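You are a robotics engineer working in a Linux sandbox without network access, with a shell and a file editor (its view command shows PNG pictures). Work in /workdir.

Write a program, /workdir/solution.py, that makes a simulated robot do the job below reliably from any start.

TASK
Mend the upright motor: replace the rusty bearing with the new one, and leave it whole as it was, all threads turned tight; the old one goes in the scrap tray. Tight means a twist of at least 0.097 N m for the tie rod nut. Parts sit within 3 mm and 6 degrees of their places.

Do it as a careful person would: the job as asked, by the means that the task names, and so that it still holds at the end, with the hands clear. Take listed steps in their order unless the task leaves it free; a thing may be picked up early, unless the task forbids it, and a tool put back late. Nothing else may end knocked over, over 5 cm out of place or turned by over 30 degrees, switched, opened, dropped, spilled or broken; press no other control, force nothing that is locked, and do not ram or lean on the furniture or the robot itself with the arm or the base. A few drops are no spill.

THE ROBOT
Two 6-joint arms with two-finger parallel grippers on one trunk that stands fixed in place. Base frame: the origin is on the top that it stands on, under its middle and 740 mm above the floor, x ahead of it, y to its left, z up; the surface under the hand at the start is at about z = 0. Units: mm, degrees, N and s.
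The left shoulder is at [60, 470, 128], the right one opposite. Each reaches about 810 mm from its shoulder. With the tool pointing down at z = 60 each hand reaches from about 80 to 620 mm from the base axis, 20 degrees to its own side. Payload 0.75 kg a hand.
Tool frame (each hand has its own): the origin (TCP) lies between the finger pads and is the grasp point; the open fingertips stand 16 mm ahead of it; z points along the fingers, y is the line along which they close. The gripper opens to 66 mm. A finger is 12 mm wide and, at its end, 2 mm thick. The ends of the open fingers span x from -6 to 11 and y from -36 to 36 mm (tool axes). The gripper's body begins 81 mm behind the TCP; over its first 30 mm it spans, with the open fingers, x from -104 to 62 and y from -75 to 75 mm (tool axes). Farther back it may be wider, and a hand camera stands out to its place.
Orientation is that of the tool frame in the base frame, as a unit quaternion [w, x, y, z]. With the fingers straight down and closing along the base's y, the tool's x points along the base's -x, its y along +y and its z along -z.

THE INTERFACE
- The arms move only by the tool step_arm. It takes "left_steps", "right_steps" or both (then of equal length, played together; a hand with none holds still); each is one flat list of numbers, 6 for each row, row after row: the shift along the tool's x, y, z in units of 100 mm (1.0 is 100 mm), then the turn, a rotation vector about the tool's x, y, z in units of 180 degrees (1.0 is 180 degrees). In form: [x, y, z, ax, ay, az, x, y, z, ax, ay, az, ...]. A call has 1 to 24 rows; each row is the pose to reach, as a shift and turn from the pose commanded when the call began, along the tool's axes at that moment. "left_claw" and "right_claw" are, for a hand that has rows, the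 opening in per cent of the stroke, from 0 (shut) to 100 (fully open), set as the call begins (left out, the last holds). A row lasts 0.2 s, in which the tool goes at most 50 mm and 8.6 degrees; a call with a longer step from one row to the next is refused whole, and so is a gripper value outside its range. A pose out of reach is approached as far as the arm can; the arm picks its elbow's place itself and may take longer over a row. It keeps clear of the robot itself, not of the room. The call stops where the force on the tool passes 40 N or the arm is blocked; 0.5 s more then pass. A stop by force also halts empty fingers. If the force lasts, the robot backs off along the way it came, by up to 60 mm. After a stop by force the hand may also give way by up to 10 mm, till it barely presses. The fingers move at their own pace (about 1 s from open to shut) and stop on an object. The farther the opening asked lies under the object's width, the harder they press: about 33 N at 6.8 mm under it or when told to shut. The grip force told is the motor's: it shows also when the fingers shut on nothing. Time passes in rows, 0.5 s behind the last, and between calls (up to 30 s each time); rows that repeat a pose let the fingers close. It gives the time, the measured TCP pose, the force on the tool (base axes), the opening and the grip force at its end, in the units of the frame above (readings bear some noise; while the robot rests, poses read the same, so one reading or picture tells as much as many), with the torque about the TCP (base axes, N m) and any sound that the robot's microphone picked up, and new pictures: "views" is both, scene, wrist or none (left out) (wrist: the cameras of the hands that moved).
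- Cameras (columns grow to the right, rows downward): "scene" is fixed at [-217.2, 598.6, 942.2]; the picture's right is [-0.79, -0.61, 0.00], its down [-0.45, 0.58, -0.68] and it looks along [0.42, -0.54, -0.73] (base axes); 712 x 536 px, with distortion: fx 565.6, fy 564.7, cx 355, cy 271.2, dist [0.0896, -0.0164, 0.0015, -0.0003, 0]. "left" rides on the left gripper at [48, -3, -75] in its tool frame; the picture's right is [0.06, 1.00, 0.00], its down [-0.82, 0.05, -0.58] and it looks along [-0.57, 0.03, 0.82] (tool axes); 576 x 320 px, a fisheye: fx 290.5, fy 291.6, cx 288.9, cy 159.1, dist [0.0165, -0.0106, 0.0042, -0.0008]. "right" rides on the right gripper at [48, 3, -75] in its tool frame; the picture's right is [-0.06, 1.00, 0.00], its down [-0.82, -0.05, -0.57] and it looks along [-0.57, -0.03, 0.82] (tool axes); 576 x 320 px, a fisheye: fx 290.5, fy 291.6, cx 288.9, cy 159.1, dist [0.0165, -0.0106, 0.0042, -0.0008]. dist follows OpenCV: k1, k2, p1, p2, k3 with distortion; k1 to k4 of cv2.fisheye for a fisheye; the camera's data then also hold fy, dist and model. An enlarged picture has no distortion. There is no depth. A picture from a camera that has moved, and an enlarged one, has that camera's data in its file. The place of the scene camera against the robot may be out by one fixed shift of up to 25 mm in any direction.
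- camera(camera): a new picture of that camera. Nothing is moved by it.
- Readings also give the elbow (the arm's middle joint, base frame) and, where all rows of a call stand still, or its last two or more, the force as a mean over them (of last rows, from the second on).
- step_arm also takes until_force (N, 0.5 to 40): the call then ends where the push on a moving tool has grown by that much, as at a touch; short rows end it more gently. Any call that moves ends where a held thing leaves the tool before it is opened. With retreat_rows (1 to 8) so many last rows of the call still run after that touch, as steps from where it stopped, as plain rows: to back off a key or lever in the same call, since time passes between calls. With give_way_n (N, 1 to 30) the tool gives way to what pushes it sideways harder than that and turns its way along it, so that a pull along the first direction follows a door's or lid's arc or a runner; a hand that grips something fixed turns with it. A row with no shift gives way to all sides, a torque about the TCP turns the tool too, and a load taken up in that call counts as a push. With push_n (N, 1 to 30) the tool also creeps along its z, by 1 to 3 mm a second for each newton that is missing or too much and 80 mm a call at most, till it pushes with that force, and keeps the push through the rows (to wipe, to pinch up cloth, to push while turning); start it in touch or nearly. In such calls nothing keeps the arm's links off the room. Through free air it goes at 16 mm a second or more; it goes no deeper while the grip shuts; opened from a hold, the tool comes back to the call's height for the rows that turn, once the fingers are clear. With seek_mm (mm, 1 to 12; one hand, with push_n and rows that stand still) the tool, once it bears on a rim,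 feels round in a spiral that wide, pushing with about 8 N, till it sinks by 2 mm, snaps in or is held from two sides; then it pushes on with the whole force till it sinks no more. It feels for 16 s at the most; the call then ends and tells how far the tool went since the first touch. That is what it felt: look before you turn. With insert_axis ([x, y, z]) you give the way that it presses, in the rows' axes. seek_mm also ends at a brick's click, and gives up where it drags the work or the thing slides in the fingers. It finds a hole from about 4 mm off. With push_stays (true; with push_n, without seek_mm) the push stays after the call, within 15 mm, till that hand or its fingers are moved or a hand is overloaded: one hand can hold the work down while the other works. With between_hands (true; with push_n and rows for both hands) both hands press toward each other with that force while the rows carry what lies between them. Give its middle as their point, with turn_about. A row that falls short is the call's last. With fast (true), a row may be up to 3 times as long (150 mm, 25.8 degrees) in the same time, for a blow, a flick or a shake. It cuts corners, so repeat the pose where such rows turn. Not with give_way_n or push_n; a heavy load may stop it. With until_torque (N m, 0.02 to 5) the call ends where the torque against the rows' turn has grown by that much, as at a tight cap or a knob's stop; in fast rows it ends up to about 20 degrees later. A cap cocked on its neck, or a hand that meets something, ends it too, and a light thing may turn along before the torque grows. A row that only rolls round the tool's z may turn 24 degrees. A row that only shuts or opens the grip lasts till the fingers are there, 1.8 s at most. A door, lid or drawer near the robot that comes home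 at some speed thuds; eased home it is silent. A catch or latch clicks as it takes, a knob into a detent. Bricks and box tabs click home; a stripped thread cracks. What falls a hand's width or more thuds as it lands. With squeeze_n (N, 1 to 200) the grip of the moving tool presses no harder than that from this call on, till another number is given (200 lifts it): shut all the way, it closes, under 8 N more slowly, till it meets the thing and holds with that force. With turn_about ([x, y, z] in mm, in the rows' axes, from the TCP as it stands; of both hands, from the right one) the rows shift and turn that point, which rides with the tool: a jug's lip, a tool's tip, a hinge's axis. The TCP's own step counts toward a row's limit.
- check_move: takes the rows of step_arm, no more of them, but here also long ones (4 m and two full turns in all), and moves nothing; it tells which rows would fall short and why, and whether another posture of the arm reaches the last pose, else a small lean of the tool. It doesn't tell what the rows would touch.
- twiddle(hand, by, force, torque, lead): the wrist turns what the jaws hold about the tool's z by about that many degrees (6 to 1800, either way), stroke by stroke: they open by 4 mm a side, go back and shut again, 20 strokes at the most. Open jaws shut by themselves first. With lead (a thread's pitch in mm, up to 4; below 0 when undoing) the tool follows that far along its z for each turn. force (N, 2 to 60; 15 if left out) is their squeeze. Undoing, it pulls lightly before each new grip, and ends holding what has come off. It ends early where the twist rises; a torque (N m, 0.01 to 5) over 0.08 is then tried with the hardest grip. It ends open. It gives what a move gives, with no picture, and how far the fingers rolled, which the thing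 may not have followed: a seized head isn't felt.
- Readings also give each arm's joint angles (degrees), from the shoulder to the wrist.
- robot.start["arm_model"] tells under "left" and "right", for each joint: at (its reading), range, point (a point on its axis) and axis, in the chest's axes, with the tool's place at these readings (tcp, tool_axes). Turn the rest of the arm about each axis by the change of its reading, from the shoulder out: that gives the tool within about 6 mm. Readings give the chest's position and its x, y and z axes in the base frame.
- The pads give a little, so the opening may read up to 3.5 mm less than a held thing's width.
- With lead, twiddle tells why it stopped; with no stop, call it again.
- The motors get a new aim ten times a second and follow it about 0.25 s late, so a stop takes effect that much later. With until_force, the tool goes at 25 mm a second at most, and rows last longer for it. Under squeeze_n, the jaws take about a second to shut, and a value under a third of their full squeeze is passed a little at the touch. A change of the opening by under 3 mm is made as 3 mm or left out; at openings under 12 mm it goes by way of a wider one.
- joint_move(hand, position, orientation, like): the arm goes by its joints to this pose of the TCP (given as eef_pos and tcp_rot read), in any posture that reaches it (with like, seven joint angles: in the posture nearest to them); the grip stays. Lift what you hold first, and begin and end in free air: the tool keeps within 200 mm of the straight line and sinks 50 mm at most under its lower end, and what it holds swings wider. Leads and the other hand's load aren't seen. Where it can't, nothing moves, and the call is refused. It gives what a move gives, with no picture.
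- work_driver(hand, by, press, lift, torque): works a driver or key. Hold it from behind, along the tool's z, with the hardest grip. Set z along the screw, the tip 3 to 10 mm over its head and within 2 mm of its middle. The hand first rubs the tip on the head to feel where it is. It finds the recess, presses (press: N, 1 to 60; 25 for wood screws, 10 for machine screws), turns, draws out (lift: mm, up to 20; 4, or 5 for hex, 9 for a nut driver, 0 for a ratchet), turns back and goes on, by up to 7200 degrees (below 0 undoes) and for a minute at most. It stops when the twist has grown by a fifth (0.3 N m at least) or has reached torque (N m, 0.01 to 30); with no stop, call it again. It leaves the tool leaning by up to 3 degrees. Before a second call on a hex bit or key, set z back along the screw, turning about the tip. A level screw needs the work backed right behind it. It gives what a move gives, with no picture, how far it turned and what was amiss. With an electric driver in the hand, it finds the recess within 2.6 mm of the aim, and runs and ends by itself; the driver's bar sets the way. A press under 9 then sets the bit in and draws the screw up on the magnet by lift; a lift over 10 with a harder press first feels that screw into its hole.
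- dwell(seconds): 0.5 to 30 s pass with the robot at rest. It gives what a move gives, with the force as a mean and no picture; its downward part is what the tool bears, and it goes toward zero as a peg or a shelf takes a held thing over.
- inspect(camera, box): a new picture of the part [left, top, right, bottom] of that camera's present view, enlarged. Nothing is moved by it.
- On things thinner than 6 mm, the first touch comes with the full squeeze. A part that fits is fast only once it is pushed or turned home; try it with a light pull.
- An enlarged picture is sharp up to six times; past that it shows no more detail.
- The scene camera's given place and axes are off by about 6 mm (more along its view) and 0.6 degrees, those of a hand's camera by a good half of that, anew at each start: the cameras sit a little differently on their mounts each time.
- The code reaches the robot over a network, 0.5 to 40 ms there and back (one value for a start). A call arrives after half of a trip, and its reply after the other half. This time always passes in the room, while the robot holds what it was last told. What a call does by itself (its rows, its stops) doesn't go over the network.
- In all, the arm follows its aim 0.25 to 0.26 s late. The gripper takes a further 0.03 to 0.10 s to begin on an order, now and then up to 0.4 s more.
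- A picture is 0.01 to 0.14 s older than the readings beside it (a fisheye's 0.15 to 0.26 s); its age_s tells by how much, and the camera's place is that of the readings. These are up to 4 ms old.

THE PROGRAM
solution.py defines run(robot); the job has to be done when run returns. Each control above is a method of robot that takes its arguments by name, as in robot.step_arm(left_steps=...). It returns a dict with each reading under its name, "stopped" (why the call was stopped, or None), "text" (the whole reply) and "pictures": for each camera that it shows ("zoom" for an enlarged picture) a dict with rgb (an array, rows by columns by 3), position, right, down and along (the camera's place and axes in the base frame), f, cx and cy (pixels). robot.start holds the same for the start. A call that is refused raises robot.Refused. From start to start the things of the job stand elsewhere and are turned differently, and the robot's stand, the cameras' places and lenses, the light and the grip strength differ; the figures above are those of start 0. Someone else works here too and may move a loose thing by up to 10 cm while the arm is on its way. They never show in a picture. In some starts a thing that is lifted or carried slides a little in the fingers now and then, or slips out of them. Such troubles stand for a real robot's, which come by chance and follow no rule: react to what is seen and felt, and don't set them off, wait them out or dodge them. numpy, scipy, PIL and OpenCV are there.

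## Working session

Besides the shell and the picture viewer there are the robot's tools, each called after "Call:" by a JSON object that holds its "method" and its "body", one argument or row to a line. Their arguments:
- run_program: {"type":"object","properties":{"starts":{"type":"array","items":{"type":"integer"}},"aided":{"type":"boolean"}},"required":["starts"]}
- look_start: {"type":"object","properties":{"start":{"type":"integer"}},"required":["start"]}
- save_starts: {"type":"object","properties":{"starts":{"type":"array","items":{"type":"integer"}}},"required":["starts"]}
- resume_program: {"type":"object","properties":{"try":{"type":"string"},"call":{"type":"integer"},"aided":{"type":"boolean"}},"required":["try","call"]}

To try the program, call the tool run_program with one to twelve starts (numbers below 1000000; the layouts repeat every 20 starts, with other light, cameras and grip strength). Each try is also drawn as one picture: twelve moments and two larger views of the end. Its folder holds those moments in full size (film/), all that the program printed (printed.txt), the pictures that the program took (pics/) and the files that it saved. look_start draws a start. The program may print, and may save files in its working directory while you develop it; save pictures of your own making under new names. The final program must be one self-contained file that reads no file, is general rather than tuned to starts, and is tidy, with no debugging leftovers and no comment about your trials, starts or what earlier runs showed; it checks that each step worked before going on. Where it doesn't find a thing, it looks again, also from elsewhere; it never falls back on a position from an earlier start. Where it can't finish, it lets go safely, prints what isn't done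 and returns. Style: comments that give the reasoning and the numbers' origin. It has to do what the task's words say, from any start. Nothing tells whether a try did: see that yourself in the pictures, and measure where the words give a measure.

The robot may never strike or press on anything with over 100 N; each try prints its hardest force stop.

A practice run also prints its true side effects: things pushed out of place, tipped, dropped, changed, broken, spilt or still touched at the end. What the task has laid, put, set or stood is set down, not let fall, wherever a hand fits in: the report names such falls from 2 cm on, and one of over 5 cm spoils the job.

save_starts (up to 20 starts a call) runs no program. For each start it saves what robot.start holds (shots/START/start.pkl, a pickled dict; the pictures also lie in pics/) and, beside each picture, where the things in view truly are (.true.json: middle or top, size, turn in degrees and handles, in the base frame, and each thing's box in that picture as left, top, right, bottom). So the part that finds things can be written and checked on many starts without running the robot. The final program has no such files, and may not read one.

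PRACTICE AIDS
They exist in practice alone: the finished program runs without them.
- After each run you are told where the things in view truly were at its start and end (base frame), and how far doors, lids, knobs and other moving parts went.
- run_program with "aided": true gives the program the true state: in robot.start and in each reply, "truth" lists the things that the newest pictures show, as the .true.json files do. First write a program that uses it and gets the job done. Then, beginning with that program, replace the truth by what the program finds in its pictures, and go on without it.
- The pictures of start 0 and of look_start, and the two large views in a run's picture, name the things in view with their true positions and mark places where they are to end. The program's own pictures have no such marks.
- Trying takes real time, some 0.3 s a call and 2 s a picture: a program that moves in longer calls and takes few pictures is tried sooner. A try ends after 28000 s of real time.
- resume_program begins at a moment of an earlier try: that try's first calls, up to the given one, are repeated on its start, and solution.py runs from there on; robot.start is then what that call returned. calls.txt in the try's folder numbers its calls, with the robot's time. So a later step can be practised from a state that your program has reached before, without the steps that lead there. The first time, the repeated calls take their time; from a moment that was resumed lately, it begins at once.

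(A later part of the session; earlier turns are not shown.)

```bash
cd /workdir; cat src/30_vision.py src/40_arm.py
```

```text
# ---------------------------------------------------------------- vision

class View:
    """A picture with its camera's pose and lens."""

    def __init__(self, picture, scale=1.0):
        self.rgb = cv2.resize(picture["rgb"], None, fx=scale, fy=scale,
                              interpolation=cv2.INTER_AREA)
        axes = np.array([picture["right"], picture["down"], picture["along"]]).T
        self.camera = Pose(picture["position"], Rotation.from_matrix(axes).as_matrix())
        self.f = scale * np.array([picture["f"], picture.get("fy", picture["f"])])
        self.middle = scale * (np.array([picture["cx"], picture["cy"]]) + 0.5) - 0.5
        self.model, self.dist = picture.get("model"), picture.get("dist")
        self.image = cv2.GaussianBlur(self.rgb.astype(np.float32), (0, 0), 0.7)
        self.size = np.array(self.rgb.shape[1::-1])
        self.free = np.ones(self.rgb.shape[:2], np.uint8)  # 0 where the hand covers the picture
        self._edge_maps = None

    def pixels(self, P):
        """Pixels of points given in the camera's frame."""
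        xy = P[..., :2] / np.maximum(P[..., 2:], 1.0)
        r2, k = (xy ** 2).sum(-1, keepdims=True) + 1e-12, self.dist
        if self.model == "fisheye":
            t = np.arctan(np.sqrt(r2))
            xy = xy / np.sqrt(r2) * t * np.polyval([*k[::-1], 1], t * t)
        elif self.model == "radial":
            xy = (xy * np.polyval([k[4], k[1], k[0], 1], r2) + r2 * [k[3], k[2]]
                  + 2 * xy * (xy * [k[3], k[2]]).sum(-1, keepdims=True))
        return xy * self.f + self.middle

    def project(self, P):
        return self.pixels(self.camera.local(P))

    def shows(self, uv):
        """Whether these pixels lie in the picture and are not covered by the hand."""
        i = np.clip(uv.round().astype(int), 0, self.size - 1)
        return ((uv > 3) & (uv < self.size - 4)).all(-1) & (self.free[i[..., 1], i[..., 0]] > 0)

    def cover(self, P, margin=3):
        """Marks the convex outline of these points (camera frame) as covered."""
        outline = cv2.convexHull(self.pixels(P).round().astype(np.int32))
        cv2.fillConvexPoly(self.free, outline, 0)
        cv2.polylines(self.free, [outline], True, 0, 2 * margin + 1)

    def colours(self, uv):
        uv = uv.astype(np.float32)
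        return cv2.remap(self.image, uv[..., 0], uv[..., 1], cv2.INTER_LINEAR,
                         borderMode=cv2.BORDER_REPLICATE)

    def plan(self, z, xs, ys):
        """The level z as if seen from straight above, on a grid; and where the picture shows it."""
        uv = self.project(np.stack(np.broadcast_arrays(xs[None], ys[:, None], z), -1))
        shown = self.shows(uv)
        uv = uv.astype(np.float32)
        step = np.median(norm(np.diff(uv, axis=1))[shown[:, 1:]]) if shown[:, 1:].any() else 1.0
        image = cv2.GaussianBlur(self.image, (0, 0), 0.4 * step)  # or a coarse grid would alias
        image = cv2.remap(image, uv[..., 0], uv[..., 1], cv2.INTER_LINEAR)
        return image, cv2.erode(shown.astype(np.uint8), np.ones((3, 3))) > 0

    def rings(self, z, radii, xs, ys):
        """How well (0 to 1) edges at height z form rings of these radii round each grid point.

        Slopes are squared as complex numbers, so that bright on dark counts like dark on bright.
        """
        image, shown = self.plan(z, xs, ys)
        gx, gy = (cv2.Sobel(image, cv2.CV_32F, *k, scale=0.125) for k in ((1, 0), (0, 1)))
        slopes = ((gx + 1j * gy) ** 2).sum(2)
        slopes *= shown / (np.abs(slopes) + 8.0 ** 2)
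        radii = np.array(radii) / (xs[1] - xs[0])
        span = np.arange(-int(radii.max()) - 2, int(radii.max()) + 3)
        spokes = span[None] + 1j * span[:, None]
        ring = np.exp(-(np.abs(spokes)[..., None] - radii) ** 2).sum(2)
        kernel = ring / ring.sum() * np.exp(2j * np.angle(spokes))
        return sum(cv2.filter2D(part(slopes).astype(np.float32), -1, part(kernel),
                                borderType=cv2.BORDER_CONSTANT) for part in (np.real, np.imag))

    def edges_across(self, uv, along, reach):
        """Steps in colour on short lines across the expected edges: offsets and strengths."""
        across = np.c_[-along[:, 1], along[:, 0]]
        steps = np.arange(-reach - 2, reach + 2.1, 0.5)
        line = uv[:, None] + steps[None, :, None] * across[:, None]
        a, b, c = (self.colours(line + d * along[:, None]) for d in (-1.5, 0, 1.5))
        mean = (a + b + c) / 3
        slope = norm(mean[:, 2:] - mean[:, :-2])
        left, g, right = slope[:, :-2], slope[:, 1:-1], slope[:, 2:]
        # A true edge peaks, stands above the grain and runs the expected way.
        peak = (g > left) & (g >= right) & (g > 3) & (g > norm(a - c)[:, 2:-2] / 2)
        offset = steps[2:-2] + 0.25 * (left - right) / np.minimum(left - 2 * g + right, -1e-6)
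        return across, np.where(peak, offset, 0), np.where(peak, g / (g + 12), 0)

    def edge_maps(self):
        """Edge strength in 12 directions, less its local mean so that clutter gains nothing."""
        if self._edge_maps is None:
            gx, gy = (cv2.Sobel(self.image, cv2.CV_32F, *k, scale=0.25) for k in ((1, 0), (0, 1)))
            total = np.sqrt((gx ** 2 + gy ** 2).sum(2)) + 1e-3
            self._edge_maps = []
            for c, s, _ in radial(np.arange(12) * 15.0).astype(np.float32):
                g = norm(gx * c + gy * s)
                e = g / (g + 20) * (g / total) ** 8
                self._edge_maps.append(cv2.GaussianBlur(e, (0, 0), 1.3)
                                       - cv2.GaussianBlur(e, (0, 0), 6))
        return np.array(self._edge_maps)


class Match:
    """Fits a shape's edges to a picture, by moving the shape from a guessed pose.

    `spread` holds the doubt in the guess: mm along x, y, z, then degrees about them at `pivot`.
    """

    def __init__(self, view, shape, pose, pivot, spread):
        self.view, self.shape, self.pose = view, shape, pose
        self.pivot, self.spread = np.array(pivot, float), np.maximum(spread, 1e-4)
        self.moved = np.zeros(6)
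        self.score = self.support = 0.0

    def linearise(self):
        """Pixels and directions of the visible edge points, and how they shift with the pose."""
        view = self.view
        P, T = self.shape.seen_from(self.pose.local(view.camera.p))
        P, T = self.pose.at(P), T @ self.pose.R.T
        keep = view.shows(view.project(P))
        P, T = P[keep], T[keep]
        uv = view.project(P)
        pushes = [X, Y, UP] + [np.cross(np.radians(e), P - self.pivot) for e in (X, Y, UP)]
        J = np.stack([view.project(P + 0.01 * d) - uv for d in pushes], -1) * 100
        return P, uv, unit(view.project(P + 0.1 * T) - uv), J

    def move(self, x):
        self.pose = self.pose.nudged(x, self.pivot)
        self.pivot = self.pivot + x[:3]
        self.moved += x

    def search(self, reach=60):
        """Coarse search: patches of the shape are scored for every shift, then poses are drawn."""
        P, uv, along, J = self.linearise()
        if len(P) < 24:
            return self
        maps = np.pad(self.view.edge_maps(), ((0, 0), (reach, reach), (reach, reach)))
        bins = np.round(np.degrees(np.arctan2(along[:, 0], -along[:, 1])) / 15).astype(int) % 12
        count, size = min(24, len(P) // 6), 2 * reach + 1
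        cv2.setRNGSeed(0)
        patch = cv2.kmeans(P.astype(np.float32), count, None, (3, 10, 0.1), 1,
                           cv2.KMEANS_PP_CENTERS)[1].ravel()
        scores = np.zeros((count, size, size), np.float32)
        for (x, y), b, k in zip(uv.round().astype(int), bins, patch):
            scores[k] += maps[b, y:y + size, x:x + size]
        J = np.array([J[patch == k].mean(0) for k in range(count)])
        stiffness = np.einsum("kij,kil->jl", J, J) / count
        rng = np.random.default_rng(0)
        draws = rng.normal(size=(40000, 6)) * self.spread
        for slack, keep, step in ((7, 400, 0.5), (5, 200, 0.3), (3, 100, 0.16), (1, 1, 0)):
            grown = np.array([cv2.dilate(s, np.ones((slack, slack))) for s in scores])
            at = np.clip(np.tensordot(draws, J, (1, 2)).round().astype(int) + reach, 0, size - 1)
            total = grown[np.arange(count), at[..., 1], at[..., 0]].sum(1)
            best = draws[np.argsort(-total)[:keep]]
            if step:  # the next draws wander mostly where the picture changes least
                doubt = stiffness / (0.4 * slack) ** 2 + np.diag((self.spread * step) ** -2.0)
                noise = rng.normal(size=(20000, 6)) @ np.linalg.cholesky(np.linalg.inv(doubt)).T
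                draws = np.vstack([best, np.repeat(best, 20000 // keep, 0) + noise])
        self.move(best[0])
        return self

    def refine(self, widths=(4, 3, 2, 1.5, 1, 0.8)):
        """Robust least squares on the nearest edges, trusting ever nearer ones (px)."""
        for width in widths:
            P, uv, along, J = self.linearise()
            if len(P) < 12:
                self.score = self.support = 0.0
                break
            across, offsets, strengths = self.view.edges_across(uv, along, 2 * width + 1.5)
            J, x, prior = (J * across[:, :, None]).sum(1), np.zeros(6), self.spread ** -2.0
            for _ in range(4):
                weights = strengths * np.exp(-0.5 * ((offsets - (J @ x)[:, None]) / width) ** 2)
                r, w = offsets[np.arange(len(P)), weights.argmax(1)], weights.max(1)
                x = np.linalg.solve(J.T @ (J * w[:, None]) + np.diag(prior),
                                    J.T @ (w * r) - prior * self.moved)
            self.move(x)
            self.score, self.support = w.mean(), w.sum()
        return self


GOOD = 0.3  # a match scores 0.35 to 0.7 on its thing, by the sharpness, and under 0.2 elsewhere


def track(view, shape, guess, pivot, spread):
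    """The best match near a guess. Unless that is clearly right, a wider search has its say."""
    near = Match(view, shape, guess, pivot, spread).search().refine()
    if near.score > 1.25 * GOOD:
        return near
    wide = Match(view, shape, guess, pivot, 3 * spread).search(180).refine()
    return wide if wide.score > 1.1 * near.score else near


class Eye:
    """A camera that gives its whole picture, or a close-up of a place."""

    def __init__(self, robot, name):
        self.robot, self.name = robot, name
        self.lens = View(robot.start["pictures"][name])
        self.camera = self.lens.camera

    def look(self, point=None, radius=np.inf):
        lens, local = self.lens, self.camera.local(UP if point is None else point)
        half = max(lens.f[0] * radius / norm(local), lens.size[0] / 12)  # sharp up to six times
        if 2 * half > lens.size[1]:
            picture = self.robot.camera(camera=self.name)["pictures"][self.name]
        else:
            middle = np.clip(lens.pixels(local), half, lens.size - half)
            box = [int(v) for v in (*(middle - half), *(middle + half))]
            picture = self.robot.inspect(camera=self.name, box=box)["pictures"]["zoom"]
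        # Past 8 px a millimetre, edges only get softer and the shapes' small errors larger.
        view = View(picture, min(1.0, 8 * norm(local) / picture["f"]))
        view.camera = self.camera
        return view


# ---------------------------------------------------------------- the arms

class Arm(Eye):
    """One arm: its kinematics, the errors of its readings, and moves that allow for friction."""

    JOINTS = [0, 1, 3, 4, 5, 6]  # the third of the seven readings is a fixed dummy
    # A joint sticks until its aim is this far off (degrees; measured by slow sweeps).
    STICK = np.array([0.3, 0.55, 0.5, 0.13, 0.13, 0.3])
    SWING = (-64.0, 76.7)  # check_move: beyond these the first joint would meet the robot's body
    WRIST = -200.0 * UP  # where the three wrist axes meet, in the tool's frame
    REACH = 605.0  # from the shoulder to there
    # The controller ignores aims that change by under half a degree; a small roll and back
    # before them makes it take them.
    WAKE = np.array([0, 0, 0, 0, 0, 3.0])

    def __init__(self, robot, name):
        super().__init__(robot, name)
        start = robot.start
        model = start["arm_model"][name]
        chest = Pose(start["chest position"], np.array(start["chest axes"]).T)
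        self.zero = np.array(model["at"])[self.JOINTS]
        self.limits = np.array(model["range"])[self.JOINTS] + np.outer([0, 3, 8, 3, 3, 3], [1, -1])
        self.limits[0] = np.array(self.SWING) + (0.4, -0.4)
        self.limits[4, 0] = 12  # through a straight wrist, the joints beside it would spin round
        self.points = chest.at(np.array(model["point"])[self.JOINTS])
        self.axes = unit(np.array(model["axis"])[self.JOINTS] @ chest.R.T)
        tool_axes = Rotation.from_matrix(np.array(model["tool_axes"]).T).as_matrix()
        self.home = chest @ Pose(model["tcp"], tool_axes)
        self.shoulder = self.points[1]
        self.sense = -self.axes[0, 2]  # +1 where the last joint counts anticlockwise from above
        self.errors = np.zeros(9)  # offsets of the six joints, and of the arm's foot
        self.sightings = []  # joint angles, and the tool's true pose at them
        self.trim = np.zeros(6)  # what the nearest sighting adds to the model
        self.mount = Pose()  # the camera in the tool's frame
        self.snapped = False  # whether a push fit has been heard going home
        self.read(start)
        self.mount = self.reading.inverse() @ self.lens.camera
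        self.sag = np.zeros(6)  # learnt on the way, on top of the usual droop
        self.aim = self.aim_for(self.q)  # the joint angles last commanded
        self.in_step = False  # whether those are known exactly
        self.load, self.held = None, None  # the part in the hand, and its pose in the tool's frame
        self.calibrated = False

    # -- kinematics

    def chain(self, q):
        """Tool pose at these joint angles, with each joint's axis and a point on it."""
        link, axes, points = Pose(), [], []
        for axis, point, Q in zip(self.axes, self.points,
                                  turn(self.axes * (q - self.zero)[:, None])):
            axes.append(link.R @ axis)
            points.append(link.at(point))
            link = link @ Pose(point - Q @ point, Q)
        return link @ self.home, np.array(axes), np.array(points)

    def forward(self, q, point=(0, 0, 0)):
        """Tool pose, and how a point of it moves and turns per degree of each joint."""
        tool, axes, points = self.chain(q)
        return tool, np.vstack([np.radians(np.cross(axes, tool.at(point) - points)).T, axes.T])

    def inverse(self, pose, q):
        """Joint angles near q for a pose, or None if there are none."""
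        q = np.array(q, float)
        for _ in range(25):
            tool, J = self.forward(q)
            gap = tool.gap(pose)
            if np.abs(gap).max() < 2e-3:
                return q
            step = np.linalg.solve(J.T @ J + 1e-3 * np.eye(6), J.T @ gap)
            q += step * min(1, 25 / np.abs(step).max())
        return None

    def modelled(self, q, errors):
        return self.forward(q + errors[:6])[0].moved(errors[6:])

    def tool_at(self, q):
        """Where the tool truly is at these readings, as far as is known."""
        tool = self.modelled(q, self.errors)
        return tool.nudged(self.trim, tool.p)

    @property
    def tool(self):
        return self.tool_at(self.q)

    def joints_for(self, pose, near=None):
        """Readings at which the tool truly has this pose, or None if it can't get there."""
        pose = pose.nudged(-self.trim, pose.p).moved(-self.errors[6:])
        wrist = pose.at(self.WRIST) - self.shoulder
        swing = -self.sense * heading(wrist)
        if norm(wrist) > self.REACH or swing - self.errors[0] > self.SWING[1]:
            return None
        # Without a posture to stay near: elbow up, wrist bent down, rolled as the pose needs.
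        roll = wrap(swing + self.sense * heading(-pose.R[:, 0]))
        q = self.inverse(pose, [swing, 10, 75, 0, 90, roll] if near is None else near)
        if q is None:
            return None
        if q[4] < 0:  # the same pose with the wrist bent the other way
            q[3:] = wrap(q[3] + 180), -q[4], wrap(q[5] + 180)
        q -= self.errors[:6]
        if near is None:
            q[5] = wrap(q[5])
        return q if ((q > self.limits[:, 0]) & (q < self.limits[:, 1])).all() else None

    def reach(self, pose, near=None):
        """Like joints_for, for a pose that the arm has to take."""
        q = self.joints_for(pose, near)
        if q is None:
            raise Trouble(f"the {self.name} arm can't reach {pose.p.round()}")
        return q

    # -- what the hand camera teaches about the readings

    def misfit(self, errors, frame=Pose()):
        """How ill these errors suit the sightings, if those are moved by `frame`.

        The wrist's offsets are some degrees, the other joints' about one.
        """
        gaps = [self.modelled(q, errors).gap(frame @ seen) * [1, 1, 1, 3, 3, 3]
                for q, seen in self.sightings]
        return np.r_[np.ravel(gaps) / 0.6, errors / [1, 0.7, 0.7, 2.5, 2.5, 3, 4, 4, 1.5]]

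    @staticmethod
    def apart(a, b):
        return norm((a - b) * [1, 1, 1, 0.5, 0.5, 0.05])

    def recall(self, q):
        """Takes the trim from the sighting nearest to q; it fades over some 20 degrees."""
        if self.sightings:
            there, seen = min(self.sightings, key=lambda s: self.apart(s[0], q))
            fade = np.exp(-(self.apart(there, q) / 20) ** 2)
            self.trim = self.modelled(there, self.errors).gap(seen) * fade

    def sighted(self, tool):
        """Takes in the tool's true pose as seen just now; it replaces older ones from here."""
        self.sightings = [s for s in self.sightings if self.apart(s[0], self.q) > 2.5]
        self.sightings.append((self.q, tool))
        self.refit(least_squares(self.misfit, self.errors, loss="soft_l1", max_nfev=12).x)

    def refit(self, errors, frame=Pose()):
        self.errors, self.sightings = errors, [(q, frame @ seen) for q, seen in self.sightings]
        self.recall(self.q)
        self.camera = self.tool @ self.mount

    # -- readings and raw moves

    def read(self, reply):
        side = self.name
        w, x, y, z = reply[side + "_tcp_rot"]
        self.reading = Pose(reply[side + "_eef_pos"], Rotation.from_quat([x, y, z, w]).as_matrix())
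        # Angles and pose are both rounded (0.1 degree, 0.1 mm); together they tell more.
        q = np.array(reply[side + "_joint angles"])[self.JOINTS]
        tool, J = self.forward(q)
        self.q = q + np.linalg.solve(J.T @ J + np.eye(6), J.T @ tool.gap(self.reading))
        self.camera = self.tool @ self.mount
        self.width = reply[side + "_width"]
        self.push = reply[side + "_wrist_force"][2]  # it includes some 4 N of friction
        self.twist = np.array(reply[side + "_ft_torque"]) @ self.reading.R[:, 2]
        self.snapped |= any(sound in reply.get("text", "") for sound in ("snap", "click"))
        self.rested = False
        return reply

    def rest(self):
        """Waits till the arm is still: a picture is a quarter second older than its readings."""
        self.read(self.robot.dwell(seconds=0.5))
        self.rested = True

    def play(self, aims, claw=None, **options):
        """Sends joint aims as rows; `claw` is an opening in mm. Returns why it stopped, if so."""
        aims = np.array(aims)
        aims[:, 0] = aims[:, 0].clip(*self.SWING)
        if claw is not None:
            options[self.name + "_claw"] = float(np.clip(claw / 0.66, 0, 100))
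        for chunk in np.array_split(aims, -(-len(aims) // 24)):
            start = self.forward(self.aim)[0].inverse()
            steps = [start @ self.forward(q)[0] for q in chunk]
            options[self.name + "_steps"] = [float(v) for step in steps
                                             for v in (*step.p / 100, *angles(step.R) / 180)]
            try:
                stopped = self.read(self.robot.step_arm(**options))["stopped"]
            except self.robot.Refused as refusal:
                raise Trouble(f"a move was refused: {refusal}") from refusal
            self.aim = chunk[-1]
            # After a stop, or rows that fell short, the command is about where the arm is.
            if stopped or np.abs(self.aim - self.q).max() > 6:
                self.aim, self.in_step = self.aim_for(self.q), False
                return stopped or "short of its aim"
        return None

    def get_in_step(self):
        """Rows count from the last command, which can't be read; a joint move sets it outright."""
        aim = self.aim_for(self.q)
        pose = self.forward(aim)[0]
        x, y, z, w = Rotation.from_matrix(pose.R).as_quat().tolist()
        try:
            self.read(self.robot.joint_move(hand=self.name, position=pose.p.tolist(),
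                                            orientation=[w, x, y, z],
                                            like=np.insert(aim, 2, 0).tolist()))
        except self.robot.Refused:
            return
        self.aim, self.sag, self.in_step = aim, np.zeros(6), True

    def aim_for(self, q):
        """Shoulder and elbow droop (measured); the shoulder the more, the farther it reaches."""
        out = norm((self.chain(q)[2][4] - self.shoulder)[:2])
        return q - self.sag - [0, 0.003 * (out - 80), 0.5, 0, 0, 0]

    def ramp(self, start, end, mm=35.0):
        """Aims that lead evenly from one set of angles to another, within a row's limits."""
        rates = np.array([self.forward(q)[1] @ (end - start) for q in np.linspace(start, end, 3)])
        n = int(max(norm(rates[:, :3]).max() / mm, norm(rates[:, 3:]).max() / 7.5)) + 1
        return list(np.linspace(start, end, n + 1)[1:])

    def drive(self, path, mm=35.0, **options):
        """Takes the joints along a path, aiming each past its end by as much as it sticks."""
        end, before = path[-1], ([self.q] + list(path))[-2]
        way = np.clip((end - before) / 0.1, -1, 1)
        aims = [self.aim]
        for via in [*path[:-1], end + way * self.STICK]:
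            aims += self.ramp(aims[-1], self.aim_for(via), mm)
        if len(aims) == 2:
            aims.insert(1, aims[1] - np.sign(end[5]) * self.WAKE)
        return self.play(aims[1:], **options)

    def learn_sag(self, q):
        """In free air, how far the joints have missed q tells how they sag."""
        self.sag += 0.5 * np.clip(self.q - q, -1, 1)

    def line(self, goal, **options):
        """Moves the tool on a straight line through free air."""
        start, path = self.tool, [self.q]
        gap = start.gap(goal)
        n = int(max(norm(gap[:3]) / 30, norm(gap[3:]) / 20)) + 1
        for k in np.arange(1, n + 1) / n:
            path.append(self.reach(start.nudged(k * gap, start.p), path[-1]))
        stopped = self.drive(path[1:], **options)
        if not stopped:
            self.learn_sag(path[-1])
        return stopped

    def shifted(self, by, turned=np.zeros(3)):
        pose = self.forward(self.aim)[0]
        aim = self.inverse(pose.nudged(np.r_[by, turned], pose.at(TIP * UP)), self.aim)
        if aim is None:
            raise Trouble(f"the {self.name} arm is at the end of its reach")
        return aim

    def shift(self, by, turned=np.zeros(3), mm=3.0, **options):
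        """Shifts the aim, and turns it about the fingertips.

        Unlike with `line`, the fine setting and each joint's lead over friction stay.
        """
        steps = np.linspace(0, 1, int(norm(by) / mm) + 2)[1:]
        return self.play([self.shifted(k * by, k * turned) for k in steps], **options)

    def roll(self, by):
        """Turns the last joint alone (anticlockwise), which leaves the tool's axis where it is."""
        steps = np.linspace(0, by * self.sense, int(abs(by) / 20) + 2)[1:]
        return self.play(self.aim + np.outer(steps, np.eye(6)[5]))

    def claw(self, opening):
        self.play([self.aim], claw=opening)

    def relax(self):
        """Aims each joint at where it is, so that nothing springs when the fingers let go."""
        self.play([self.aim_for(self.q)] * 2)

    def wrist_step(self, point, gap):
        """A turn of the three wrist joints that closes most of a gap in x, y and yaw at a point."""
        J = self.forward(self.q + self.errors[:6], point)[1][[0, 1, 5], 3:]
        step = np.linalg.solve(J.T @ J + 0.02 * np.eye(3), J.T @ gap[[0, 1, 5]])
        return np.r_[0, 0, 0, 0.6 * step]

    def settle(self, goal, point=TIP * UP, mm=0.5, height=1.2):
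        """Brings a point of the tool to where the goal pose has it, in spite of friction.

        The big joints land a millimetre or two off, anew each time. So they only set the height;
        the wrist, which sticks least, is tried again and again until the point is in place.
        """
        lever = Pose(point)
        for _ in range(20):
            gap = (self.tool @ lever).gap(goal @ lever)
            if abs(gap[2]) > height or norm(gap[:2]) > 6 or norm(gap[3:5]) > 2:
                self.line(goal)
            elif norm(gap[:2]) > mm or abs(gap[5]) > 2 * mm:
                aim = self.aim + self.wrist_step(point, gap)
                self.play([aim - np.sign(aim[5]) * self.WAKE, aim])
            else:
                return True
        return False

    def lower(self, goal, point, mm, force):
        """Goes down step by step, with a point kept over its goal, till it is there or bears."""
        lever = Pose(point)
        for _ in range(25):
            gap = (self.tool @ lever).gap(goal @ lever)
            if gap[2] > -0.5 or self.push > force:
                return
            aim = self.shifted(np.clip(gap[2], -mm, -2) * UP) + self.wrist_step(point, gap)
            if self.play([aim - np.sign(aim[5]) * self.WAKE / 3, aim]):
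                return

    # -- the hand camera

    def look(self, point=None, radius=np.inf):
        """A picture from the hand, placed where the hand truly is, with the fingers masked."""
        if not self.rested:
            self.rest()
        view = super().look(point, radius)
        finger = np.array([(-1.6, 0, TIP), (8.5, 0, TIP), (8.5, 1.6, TIP), (-23, 6, -45),
                           (20, 29, -45), (20, 75, -30), (-23, 75, -45)]) + self.width / 2 * Y
        for side in (-1, 1):
            view.cover(self.mount.local(finger * [1, side, 1]))
        return view

    def calibrate(self):
        """Finds how the camera sits on the hand, from the outline of the open fingertips."""
        view = self.look(self.tool.p, 40)
        view.camera, view.free[:] = self.mount, 1
        match = Match(view, finger_shape(self.width), Pose(), self.mount.p, [3.5] * 3 + [0.35] * 3)
        if match.search(70).refine().score > 0.5:
            self.mount = match.pose.inverse() @ self.mount
            self.calibrated, self.rested = True, False
```

```bash
cd /workdir; cat src/50_bench.py
```

```text
# ---------------------------------------------------------------- the things on the bench

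class Solid:
    """Room that something takes: an upright prism, a rectangle grown by a radius.

    Unless it is single, it also stands mirrored in the x and y axes.
    """

    def __init__(self, top, radius=0.0, half=(0, 0), at=(0, 0), single=False):
        self.top, self.radius, self.half, self.at, self.single = top, radius, half, at, single

    def distance(self, P):
        xy = P[..., :2] if self.single else np.abs(P[..., :2])
        side = norm((np.abs(xy - self.at) - self.half).clip(0)) - self.radius
        end = np.maximum(P[..., 2] - self.top, -P[..., 2])
        return np.hypot(side.clip(0), end.clip(0)) + np.maximum(side, end).clip(None, 0)


class Thing:
    """Something that the cameras have to find. Its pose is None until they have."""

    rings = {}  # height: radii of the circles by which a first search knows it
    period = 360  # it looks the same after a turn by so much; 0 if it is round
    doubt = (2, 2, 2, 1, 1)  # in the place that a first search gives: mm, then degrees of tilt

    def __init__(self, name):
        self.name, self.pose = name, None
        self.last = None  # its last pose, while it is missing

    def likeness(self, view, level, xs, ys):
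        return np.mean([view.rings(level + z, radii, xs, ys) for z, radii in self.rings.items()], 0)

    def distance(self, P):
        P = (self.pose or self.last).local(P)
        return np.min([solid.distance(P) for solid in self.solids], 0)

    def candidates(self, view, low, high, level=0.0):
        """Places within a rectangle where the picture looks like this thing, best first."""
        step = self.radius ** 0.5 / 3.3  # 0.8 mm for a nut, 3 mm for the motor
        xs, ys = (np.arange(low[i], high[i], step) for i in (0, 1))
        score = self.likeness(view, level, xs, ys).astype(np.float32)
        size = int(self.radius / step) * 2 + 1
        i, j = np.nonzero((score > 0.15) & (score == cv2.dilate(score, np.ones((size, size)))))
        return [np.array([xs[j[k]], ys[i[k]], level]) for k in np.argsort(-score[i, j])]

    def match(self, view, guess, doubt, turns=None):
        """The best fit to a close-up, from a rough pose and the turns that it might have."""
        if turns is None:
            turns = np.arange(0, min(self.period, 180) or 1, self.yaw_step)
        spread = [*doubt, self.yaw_step / 2.5 if self.period else 0]
        middle = guess.at(self.height / 2 * UP)
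        fits = [Match(view, self.shape, pose, middle, spread).search().refine()
                for pose in around(guess, turns)]
        return max(fits, key=lambda fit: fit.score)

    def match_found(self, view, place):
        """The best fit at a place that a search has given. What has fallen may lie askew."""
        fit = self.match(view, Pose(place), self.doubt)
        if self.last is None or self.last.p[2] < 10:
            return fit
        doubt = [self.radius ** 0.5] * 2 + [8, 7, 7]
        best = max((self.match(view, Pose(place, turn(tilt)), doubt)
                    for tilt in (0 * X, *20 * radial(np.arange(0, 360, 60)))),
                   key=lambda other: other.support)
        # Seen edge-on, it would show few edges and fit anywhere. So it is scored on as many as
        # it shows when upright, less the tenth that is gained just by the wider choice.
        best.score = 0.9 * best.support / len(self.shape.seen_from(view.camera.p - place)[0])
        return best if best.score > fit.score else fit

    def is_it(self, fit):
        return fit.score > GOOD

    def bounds(self, place):
        """The middle and radius of a close-up of it."""
        return place + self.height / 2 * UP, 1.25 * self.radius + 7

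    def lose(self, last):
        self.pose, self.last = None, last

    def place_at(self, pose):
        """Takes a seen pose; of the turns that look alike, the one nearest to the last counts."""
        off = pose.yaw - (self.pose or self.last or pose).yaw
        pose, = around(pose, [wrap(off, self.period or 1e-6) - off])
        if pose.tilt < 5:  # no more than a match's error
            pose = upright(flat(pose.p, max(pose.p[2], 0)), pose.yaw)
        self.pose, self.last = pose, None


class Motor(Thing):
    rings = {48: [84], 135: [55], 152: [22.5]}
    radius, height, yaw_step = 120.0, 153.0, 15
    doubt = (7.5, 7.5, 10, 3, 3)  # no camera has been set right yet when it is searched for
    solids = [Solid(10, half=(84, 84)), Solid(15, 6.6, at=(73.1, 73.1)),  # plate and its bolts
              Solid(49, 84), Solid(54.5, 6.6, at=(52.1, 52.1)),  # flange and its bolts
              Solid(123, 63), Solid(114, half=(25, 26), at=(-65, 0), single=True),  # body, box
              Solid(125, 10, (0, 68)), Solid(ROD_TOP, 4, at=(0, 68)), Solid(SHAFT_TOP, 8)]
    housing = housing_shape()
    shape = Shape(housing, shield_shape(SHIELD_SEAT))


class Tray(Thing):
    radius, height, period, yaw_step = 86.0, TRAY_RIM, 180, 20
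    doubt = (16, 16, 2, 1, 1)  # the red patch is off its middle where a part of it is hidden
    solids = [Solid(TRAY_FLOOR, half=TRAY_HALF)] + [
        Solid(TRAY_RIM, 3, (TRAY_HALF - 3) * along, (TRAY_HALF - 3) * along[::-1])
        for along in np.eye(2)]
    shape = tray_shape()

    def likeness(self, view, level, xs, ys):
        """It is the only large red thing."""
        image, shown = view.plan(level + TRAY_RIM / 2, xs, ys)
        red = shown & (image[..., 0] > 1.6 * image[..., 1:].max(2) + 10)
        return cv2.GaussianBlur(red.astype(np.float32), (0, 0), 35 / (xs[1] - xs[0]))


# How far a grip may lean: to push a part on to the motor without its swivelling, and just to
# carry it, before the hand meets the bench.
GENTLE, STEEP = 24, 48


class Part(Thing):
    """A thing that is taken in the hand. `seat` is its place in the motor's frame."""

    tips = 3.0  # the fingertips come down to this far above its foot
    pad = 3.0  # its axis lies here along the tool's x: 3 is the middle of the fingertips
    sides = {0: 0.0}  # the ways round to grip it, where that makes a difference, with their costs

    def __init__(self, name, seat):
        super().__init__(name)
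        self.seat = Pose(seat)

    @property
    def alike(self):
        """Turns about its axis that make no difference to the hand or to the motor."""
        return np.arange(0, 360, self.period or 15)

    def grip(self, lean, side=0):
        """Its pose in the tool's frame, for a tool that leans about the line it closes along."""
        a = np.radians(lean)  # the lower corner of the 10 mm wide fingertip keeps its height
        touch = (self.tips + 4 * np.cos(a) + 5 * abs(np.sin(a))) * UP
        return Pose((self.pad, 0, TIP - 4)) @ Pose(touch, downward(side, lean)).inverse()

    def grips(self, steepest=GENTLE):
        """Grips with their costs. Leaning forward gives the camera too flat a view."""
        return [((lean / (18 if lean > 0 else 25)) ** 2 + price, self.grip(lean, side))
                for lean in range(-steepest, steepest + 1, 4) for side, price in self.sides.items()]

    def hooks(self):
        """Like grips, but with the shut fingertips set on top of it, and the hand at any roll."""
        hooks = []
        # Friction alone won't drag a bearing, so the tips dip into its bore: best near the middle.
        for short, lean, roll in product((2, 5), range(20, 57, 3), ANY_WAY):
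            R = downward(0, lean) @ turn(roll * UP)
            corner = np.abs(R[2, :2]) @ (5, 1.6)  # the tips' lowest corner is so far under them
            tips = Pose((-short, 0, self.height + corner), R)
            hooks.append(((lean / 50) ** 2 + short / 3, Pose((3, 0, TIP)) @ tips.inverse()))
        return hooks

    def held_in(self, width):
        """The pads give by up to 3.5 mm, and a nut is 2 mm wider across its corners."""
        return self.width - 4 < width < self.width + 2

    def outline(self):
        """Points round it, in its own frame."""
        e = radial(np.arange(0, 360, 30.0))
        return np.vstack([flat(s.at, z) + (s.radius + np.abs(e[:, :2]) @ s.half)[:, None] * e
                          for s in self.solids for z in (0, s.top)])


class Nut(Part):
    rings = {11: [4.6, 6.5]}
    radius, height, period, yaw_step = 7.5, 11.0, 60, 20
    solids, shape = [Solid(11, 7.5)], nut_shape()
    width, opening = 13.0, 26.0
    pad = 0.0  # on the wrist's axis, so that a roll turns it in place
    entry, rest = ROD_TOP, THREAD_START  # its foot's height where it meets the motor, and stops


class Bearing(Part):
    rings = {11: [8, 10.4, 14.8, 17]}
    radius, height, period, yaw_step = 17.5, 11.0, 0, 1
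    solids, shape = [Solid(11, 17.5)], bearing_shape()
    width, opening = 35.0, 52.0
    entry, rest = SHAFT_TOP, BEARING_SEAT

    def __init__(self, name, rusty):
        super().__init__(name, BEARING_SEAT * UP)
        self.rusty = rusty

    def is_it(self, fit):
        """Rust shows 1.3 to 1.6 times as much red as green, steel about as much of each."""
        face = np.multiply.outer((9.4, 12.6, 16), radial(np.arange(0, 360, 15))) + self.height * UP
        red, green, _ = np.median(fit.view.colours(fit.view.project(fit.pose.at(face))), (0, 1))
        return super().is_it(fit) and (red > 1.2 * green) == self.rusty


class Shield(Part):
    rings = {10: [55], 27: [22.5]}
    radius, height, period, yaw_step = 78.0, 28.0, 180, 15
    doubt = (5, 5, 2, 1, 1)
    solids, shape = [Solid(13, 56), Solid(28, 23.5), Solid(11, 10, (0, 68))], shield_shape()
    width, opening = 47.0, 66.0
    tips = 13.5  # by the hub, between the ribs
    alike = np.zeros(1)  # it goes back the way round that it was
    sides = {side: abs(wrap(side, 180)) / 90 for side in range(0, 360, 60)}  # best, both lugs show
    entry, rest = ROD_TOP, SHIELD_SEAT


SPARE = 4.0 * UP  # a part that has slid up in the fingers is let go by up to so much too high
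BACK = Pose(-45 * UP)  # drawn back by so much from a grip, the camera sees the whole part
HOVER = 45.0  # lifted by so much, a part is well clear of the tray's rim, or of the rods
TIGHTEST = 0.35  # of the room that the hand should have, it needs this share at least


@lru_cache
def hand_points(opening):
    """Points on the hand in the tool's frame, and the room that each of them should have.

    They lie so close that neither a tie rod nor a wall of the tray fits between them unnoticed.
    """
    points = []
    for z in (16, 9, 2, -6, -16, -28, -40, -54, -70):  # the fingers are wedges
        x0, x1, y0, y1 = (np.interp(-z, (-16, 16, 40, 54, 70), edge) for edge in (
            (-2, -13, -22, -28, -20), (9, 15, 20, 28, 20), (0, 3, 5, 6, 6), (2, 16, 25, 27, 27)))
        points += [(x, side * (opening / 2 + y), z) for y in (y0, y1) for side in (-1, 1)
                   for x in np.linspace(x0, x1, int(x1 - x0) // 14 + 2)]
    points += product(range(-18, 19, 12), np.linspace(-76, 76, 15), (-72, -101))  # the rail
    bracket = ((-38, -85), (-63, -110), (-82, -103), (-101, -94), (-115, -122), (-94, -131))
    points += [(x, y, z) for a, b in zip(bracket, bracket[1:]) for y in np.linspace(-21, 21, 5)
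               for x, z in np.linspace(a, b, 3, endpoint=False)]
    points += [(x, y, z) for y in (-11, 11) for x, z in ((52, -72), (62, -84), (52, -95))]  # camera
    points = np.array(points, float)
    return points, np.interp(-points[:, 2], (-TIP, 72), (1.5, 18))


class Bench:
    """All that stands on the bench, and the search for tool poses and ways that keep clear."""

    LOW, HIGH = (-50, -520), (520, 520)  # the part of its top that the arms can reach
    # The robot's own fixed parts: the mast's foot, clamp and leaning pole, and the arms' feet.
    # Those narrow above their plates, but check_move lets the hand come little nearer there.
    FIXED = [(Pose(), Solid(40, 51)), (Pose(), Solid(80, 38)),
             (Pose((0, 0, 50), turn(-19 * Y)), Solid(600, 24)),
             *((Pose((60, y, 0)), Solid(180, 112)) for y in (-470, 470))]

    def __init__(self):
        self.motor, self.tray = Motor("motor"), Tray("scrap tray")
        self.nuts = [Nut(f"{name} nut", (0, y, NUT_SEAT))
                     for name, y in zip(("first", "second"), RODS)]
        self.shield = Shield("end shield", SHIELD_SEAT * UP)
        self.old, self.new = Bearing("rusty bearing", True), Bearing("new bearing", False)
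        self.things = [self.motor, self.tray, *self.nuts, self.shield, self.old, self.new]
        self.clutter = []  # points of the top where something unknown was seen
        self.spots = {}  # the places on it that are kept for parts

    def seat(self, part, z=None):
        """A part's pose on the motor: in its seat, or with its foot at z above that."""
        seat = self.motor.pose @ part.seat
        return seat if z is None else Pose(flat(seat.p, z), seat.R)

    def mounted(self, part):
        """Whether a part is on its rods or shaft."""
        if part.pose is None or not isinstance(part, Part):
            return False
        off, z = norm((part.pose.p - self.seat(part).p)[:2]), part.pose.p[2]
        return off < 4 and part.rest - 9 < z < part.entry and part.pose.tilt < 5

    def on_motor(self, pose):
        return pose.p[2] > 100 and norm((pose.p - self.motor.pose.p)[:2]) < 100

    def distance(self, P, but=None):
        """From each point to the nearest thing, or to where a missing one was; not to the top."""
        return np.min([solid.distance(pose.local(P)) for pose, solid in self.FIXED]
                      + [thing.distance(P) for thing in self.things
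                         if (thing.pose or thing.last) and thing is not but], 0)

    def hides(self, point, eye, but):
        """Whether a known thing lies at a point, or between it and the eye."""
        ray = point + np.outer(np.arange(0, 300, 3.0), unit(eye - point))
        return self.distance(ray, but).min() < 1

    def motor_shape(self):
        """The motor as it stands now."""
        if self.mounted(self.shield):
            return self.motor.shape
        bearings = [bearing_shape(b.pose.p[2]) for b in (self.old, self.new) if self.mounted(b)]
        return Shape(self.motor.housing, inside_shape(), *bearings)

    def clearance(self, arm, q, opening, but=None, more=0.0, load=None):
        """Least ratio of the room there is to the room wanted, over the hand and the forearm."""
        tool, (points, wanted) = arm.tool_at(q), hand_points(round(opening))
        if load:  # it needs as much room as the fingertips
            outline = arm.held.at(load.outline())
            points, wanted = np.vstack([points, outline]), np.r_[wanted, [wanted[0]] * len(outline)]
        wrist, elbow = tool.at(arm.WRIST), arm.chain(q)[2][2]
        links = np.vstack([np.linspace(tool.at(-130 * UP), wrist, 3), np.linspace(wrist, elbow, 8)])
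        P = np.vstack([tool.at(points), links])
        room = np.minimum(self.distance(P, but), P[:, 2]) - np.r_[0 * wanted, [40] * len(links)]
        return (room / (np.r_[wanted, [20] * len(links)] + more)).min()

    @staticmethod
    def overreach(tool):
        """How far the hand reaches into the back of the bench, where the leaflet's easel stands.

        That is 265 mm high and leans away by half of its height.
        """
        x, _, z = tool.at(hand_points(66)[0]).T
        return beyond((x - z / 2)[z < 280].max(initial=0), 245)

    def strain(self, arm, tool, opening, but, bound=np.inf):
        """The cost of a tool pose; infinite if it is out of reach, too tight or over a bound."""
        q, margin = arm.joints_for(tool), 1.0 if opening else 0.25  # a hook is the last resort
        # Corrections need some swing too; and a wrist near the shoulder meets its own arm.
        if (q is None or q[0] > arm.limits[0, 1] - 0.7 * margin
                or norm((tool.at(arm.WRIST) - arm.shoulder)[:2]) < 200):
            return np.inf
        # Away from a stretched elbow, a sharp wrist, the joints' ends and the leaflet.
        cost = ((beyond(45, q[2]) / 15) ** 2 + (beyond(q[4], 100) / 12) ** 2
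                + (beyond(q[0], 73) / 4) ** 2 + (q[5] / 300) ** 2
                + (beyond(abs(q[5]), 150) / 15) ** 2 + (q[3] / 80) ** 2
                + (self.overreach(tool) / 30) ** 2)
        ratio = self.clearance(arm, q, opening, but) if cost < bound else 0.0
        return cost + 6 * beyond(1, ratio) if ratio > TIGHTEST * margin else np.inf

    def stance(self, arm, held, poses, opening, but=None, rise=0.0):
        """Of these poses for a held frame, the easiest to take: its cost and the tool's pose.

        From there the hand must be able to draw back, and to go straight up by `rise`.
        """
        least, best = np.inf, None
        for pose in poses:
            tool = pose @ held.inverse()
            cost = norm(pose.p - poses[0].p) / 10  # of several places, the first is the best
            cost += self.strain(arm, tool, opening, but, least - cost)
            if cost < least and arm.joints_for(tool.moved(rise * UP)) is not None:
                backs = (arm.joints_for(tool @ Pose(k * BACK.p)) for k in (1, 2 / 3, 1 / 3))
                if all(q is not None and self.clearance(arm, q, opening, but) > TIGHTEST
                       for q in backs):
                    least, best = cost, tool
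        return least, best

    def plan(self, arms, grips, stops, opening, but=None, rise=0.0):
        """The arm and grip that serve all stops best. Each stop is a list of poses to choose from.

        Returns their cost and, if there is a way, the arm, the grip and the tool's poses.
        """
        best, least = None, np.inf
        for price, held in sorted(grips, key=by_cost):
            for k, arm in enumerate(arms):
                cost, tools = price + 0.3 * k, []  # the first arm is preferred
                for poses in stops:
                    if cost < least:
                        extra, tool = self.stance(arm, held, poses, opening, but, rise)
                        cost, tools = cost + extra, tools + [tool]
                if cost < least:
                    best, least = (arm, held, tools), cost
        return least, best

    def slide(self, arms, arm, tool, part):
        """A short, clear way for a hooked part to where a grip gets at it, or None.

        It is a shift, and a turn that stands the hand up as it goes.
        """
        tips, upward = tool.at(TIP * UP), unit(np.cross(UP, tool.R[:, 2]))
        steps, best, least = np.linspace(0, 1, 9)[1:, None], None, np.inf
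        for mm, yaw in product(range(30, 151, 20), ANY_WAY):
            by = mm * radial(yaw)
            path = part.pose.p + steps * by + 5 * UP
            if path[-1, 0] < 30 or self.distance(path, part).min() < part.radius + 5:
                continue  # too near the bench's front edge, or to some other thing
            cost, degrees = min(
                (np.mean([self.strain(arm, tool.nudged(x, tips), 0, part)
                          for x in steps * np.r_[by, degrees * upward]]) + mm / 100, degrees)
                for degrees in (0, 10, 20))
            if cost < least:
                there = around(part.pose.moved(by), part.alike)
                cost += self.plan(arms, part.grips(STEEP), [there], part.opening, part, HOVER)[0]
            if cost < least:
                best, least = (by, degrees * upward), cost
        return best

    def route(self, arm, end, opening):
        """Two paths of joint angles: up, no higher than the way needs, and on from there to `end`.

        The fingers are to change to `opening` on the second.
        """
        def rise(q, z):
            path, tool = [q], arm.tool_at(q)
            while tool.p[2] < z - 1:
                step = min(40, z - tool.p[2]) * UP
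                axis = unit(np.cross(UP, arm.shoulder - tool.at(arm.WRIST)))
                for lean in (0, 4, 10, 20):  # a stretched arm has to draw its wrist in as it rises
                    higher = tool.nudged(np.r_[step, lean * axis], tool.p)
                    q = arm.joints_for(higher, path[-1])
                    if q is not None and q[2] > min(25, path[-1][2]) - 5:
                        path, tool = path + [q], higher
                        break
                else:
                    break
            return path

        def straight(a, b):
            """Turning the joints evenly would swing the hand out round the shoulder."""
            path = arm.ramp(a, b, 20)
            places = np.linspace(arm.tool_at(a).p, arm.tool_at(b).p, len(path) + 1)[1:-1]
            pulled = [arm.joints_for(Pose(p, arm.tool_at(q).R), q) for p, q in zip(places, path)]
            return path[:-1] if any(q is None for q in pulled) else pulled

        def passable(path, opening, least):
            return all(self.clearance(arm, q, opening, load=arm.load) > least
                       for a, b in zip(path, path[1:]) for q in arm.ramp(a, b, 15))

        least = TIGHTEST - 0.05
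        # A hand that stands too tight already may leave by a way that is no tighter.
        leaving = min(least, self.clearance(arm, arm.q, arm.width, load=arm.load) - 0.05)
        best, lowest = (least, None), max(arm.tool.p[2], arm.tool_at(end).p[2])
        for z in np.arange(lowest, max(lowest, 330) + 1, 25):
            up, down = rise(arm.q, z), rise(end, z)[::-1]
            across = up[-1:] + straight(up[-1], down[0])
            ratio = min([self.clearance(arm, q, width, more=12, load=arm.load)
                         for q, width in product(across, {arm.width, opening})]
                        + [1 - self.overreach(arm.tool_at(q)) / 200 for q in across])
            if (ratio > best[0] + 0.05 and passable(up, arm.width, leaving)
                    and passable(across[-1:] + down, opening, least)):
                # The corner is given twice: the arm lags, and would cut it.
                best = ratio, (up[1:], across[1:] + down[:-1][:1] + down)
            if best[0] > 0.95:
                break
        return best[1]
```

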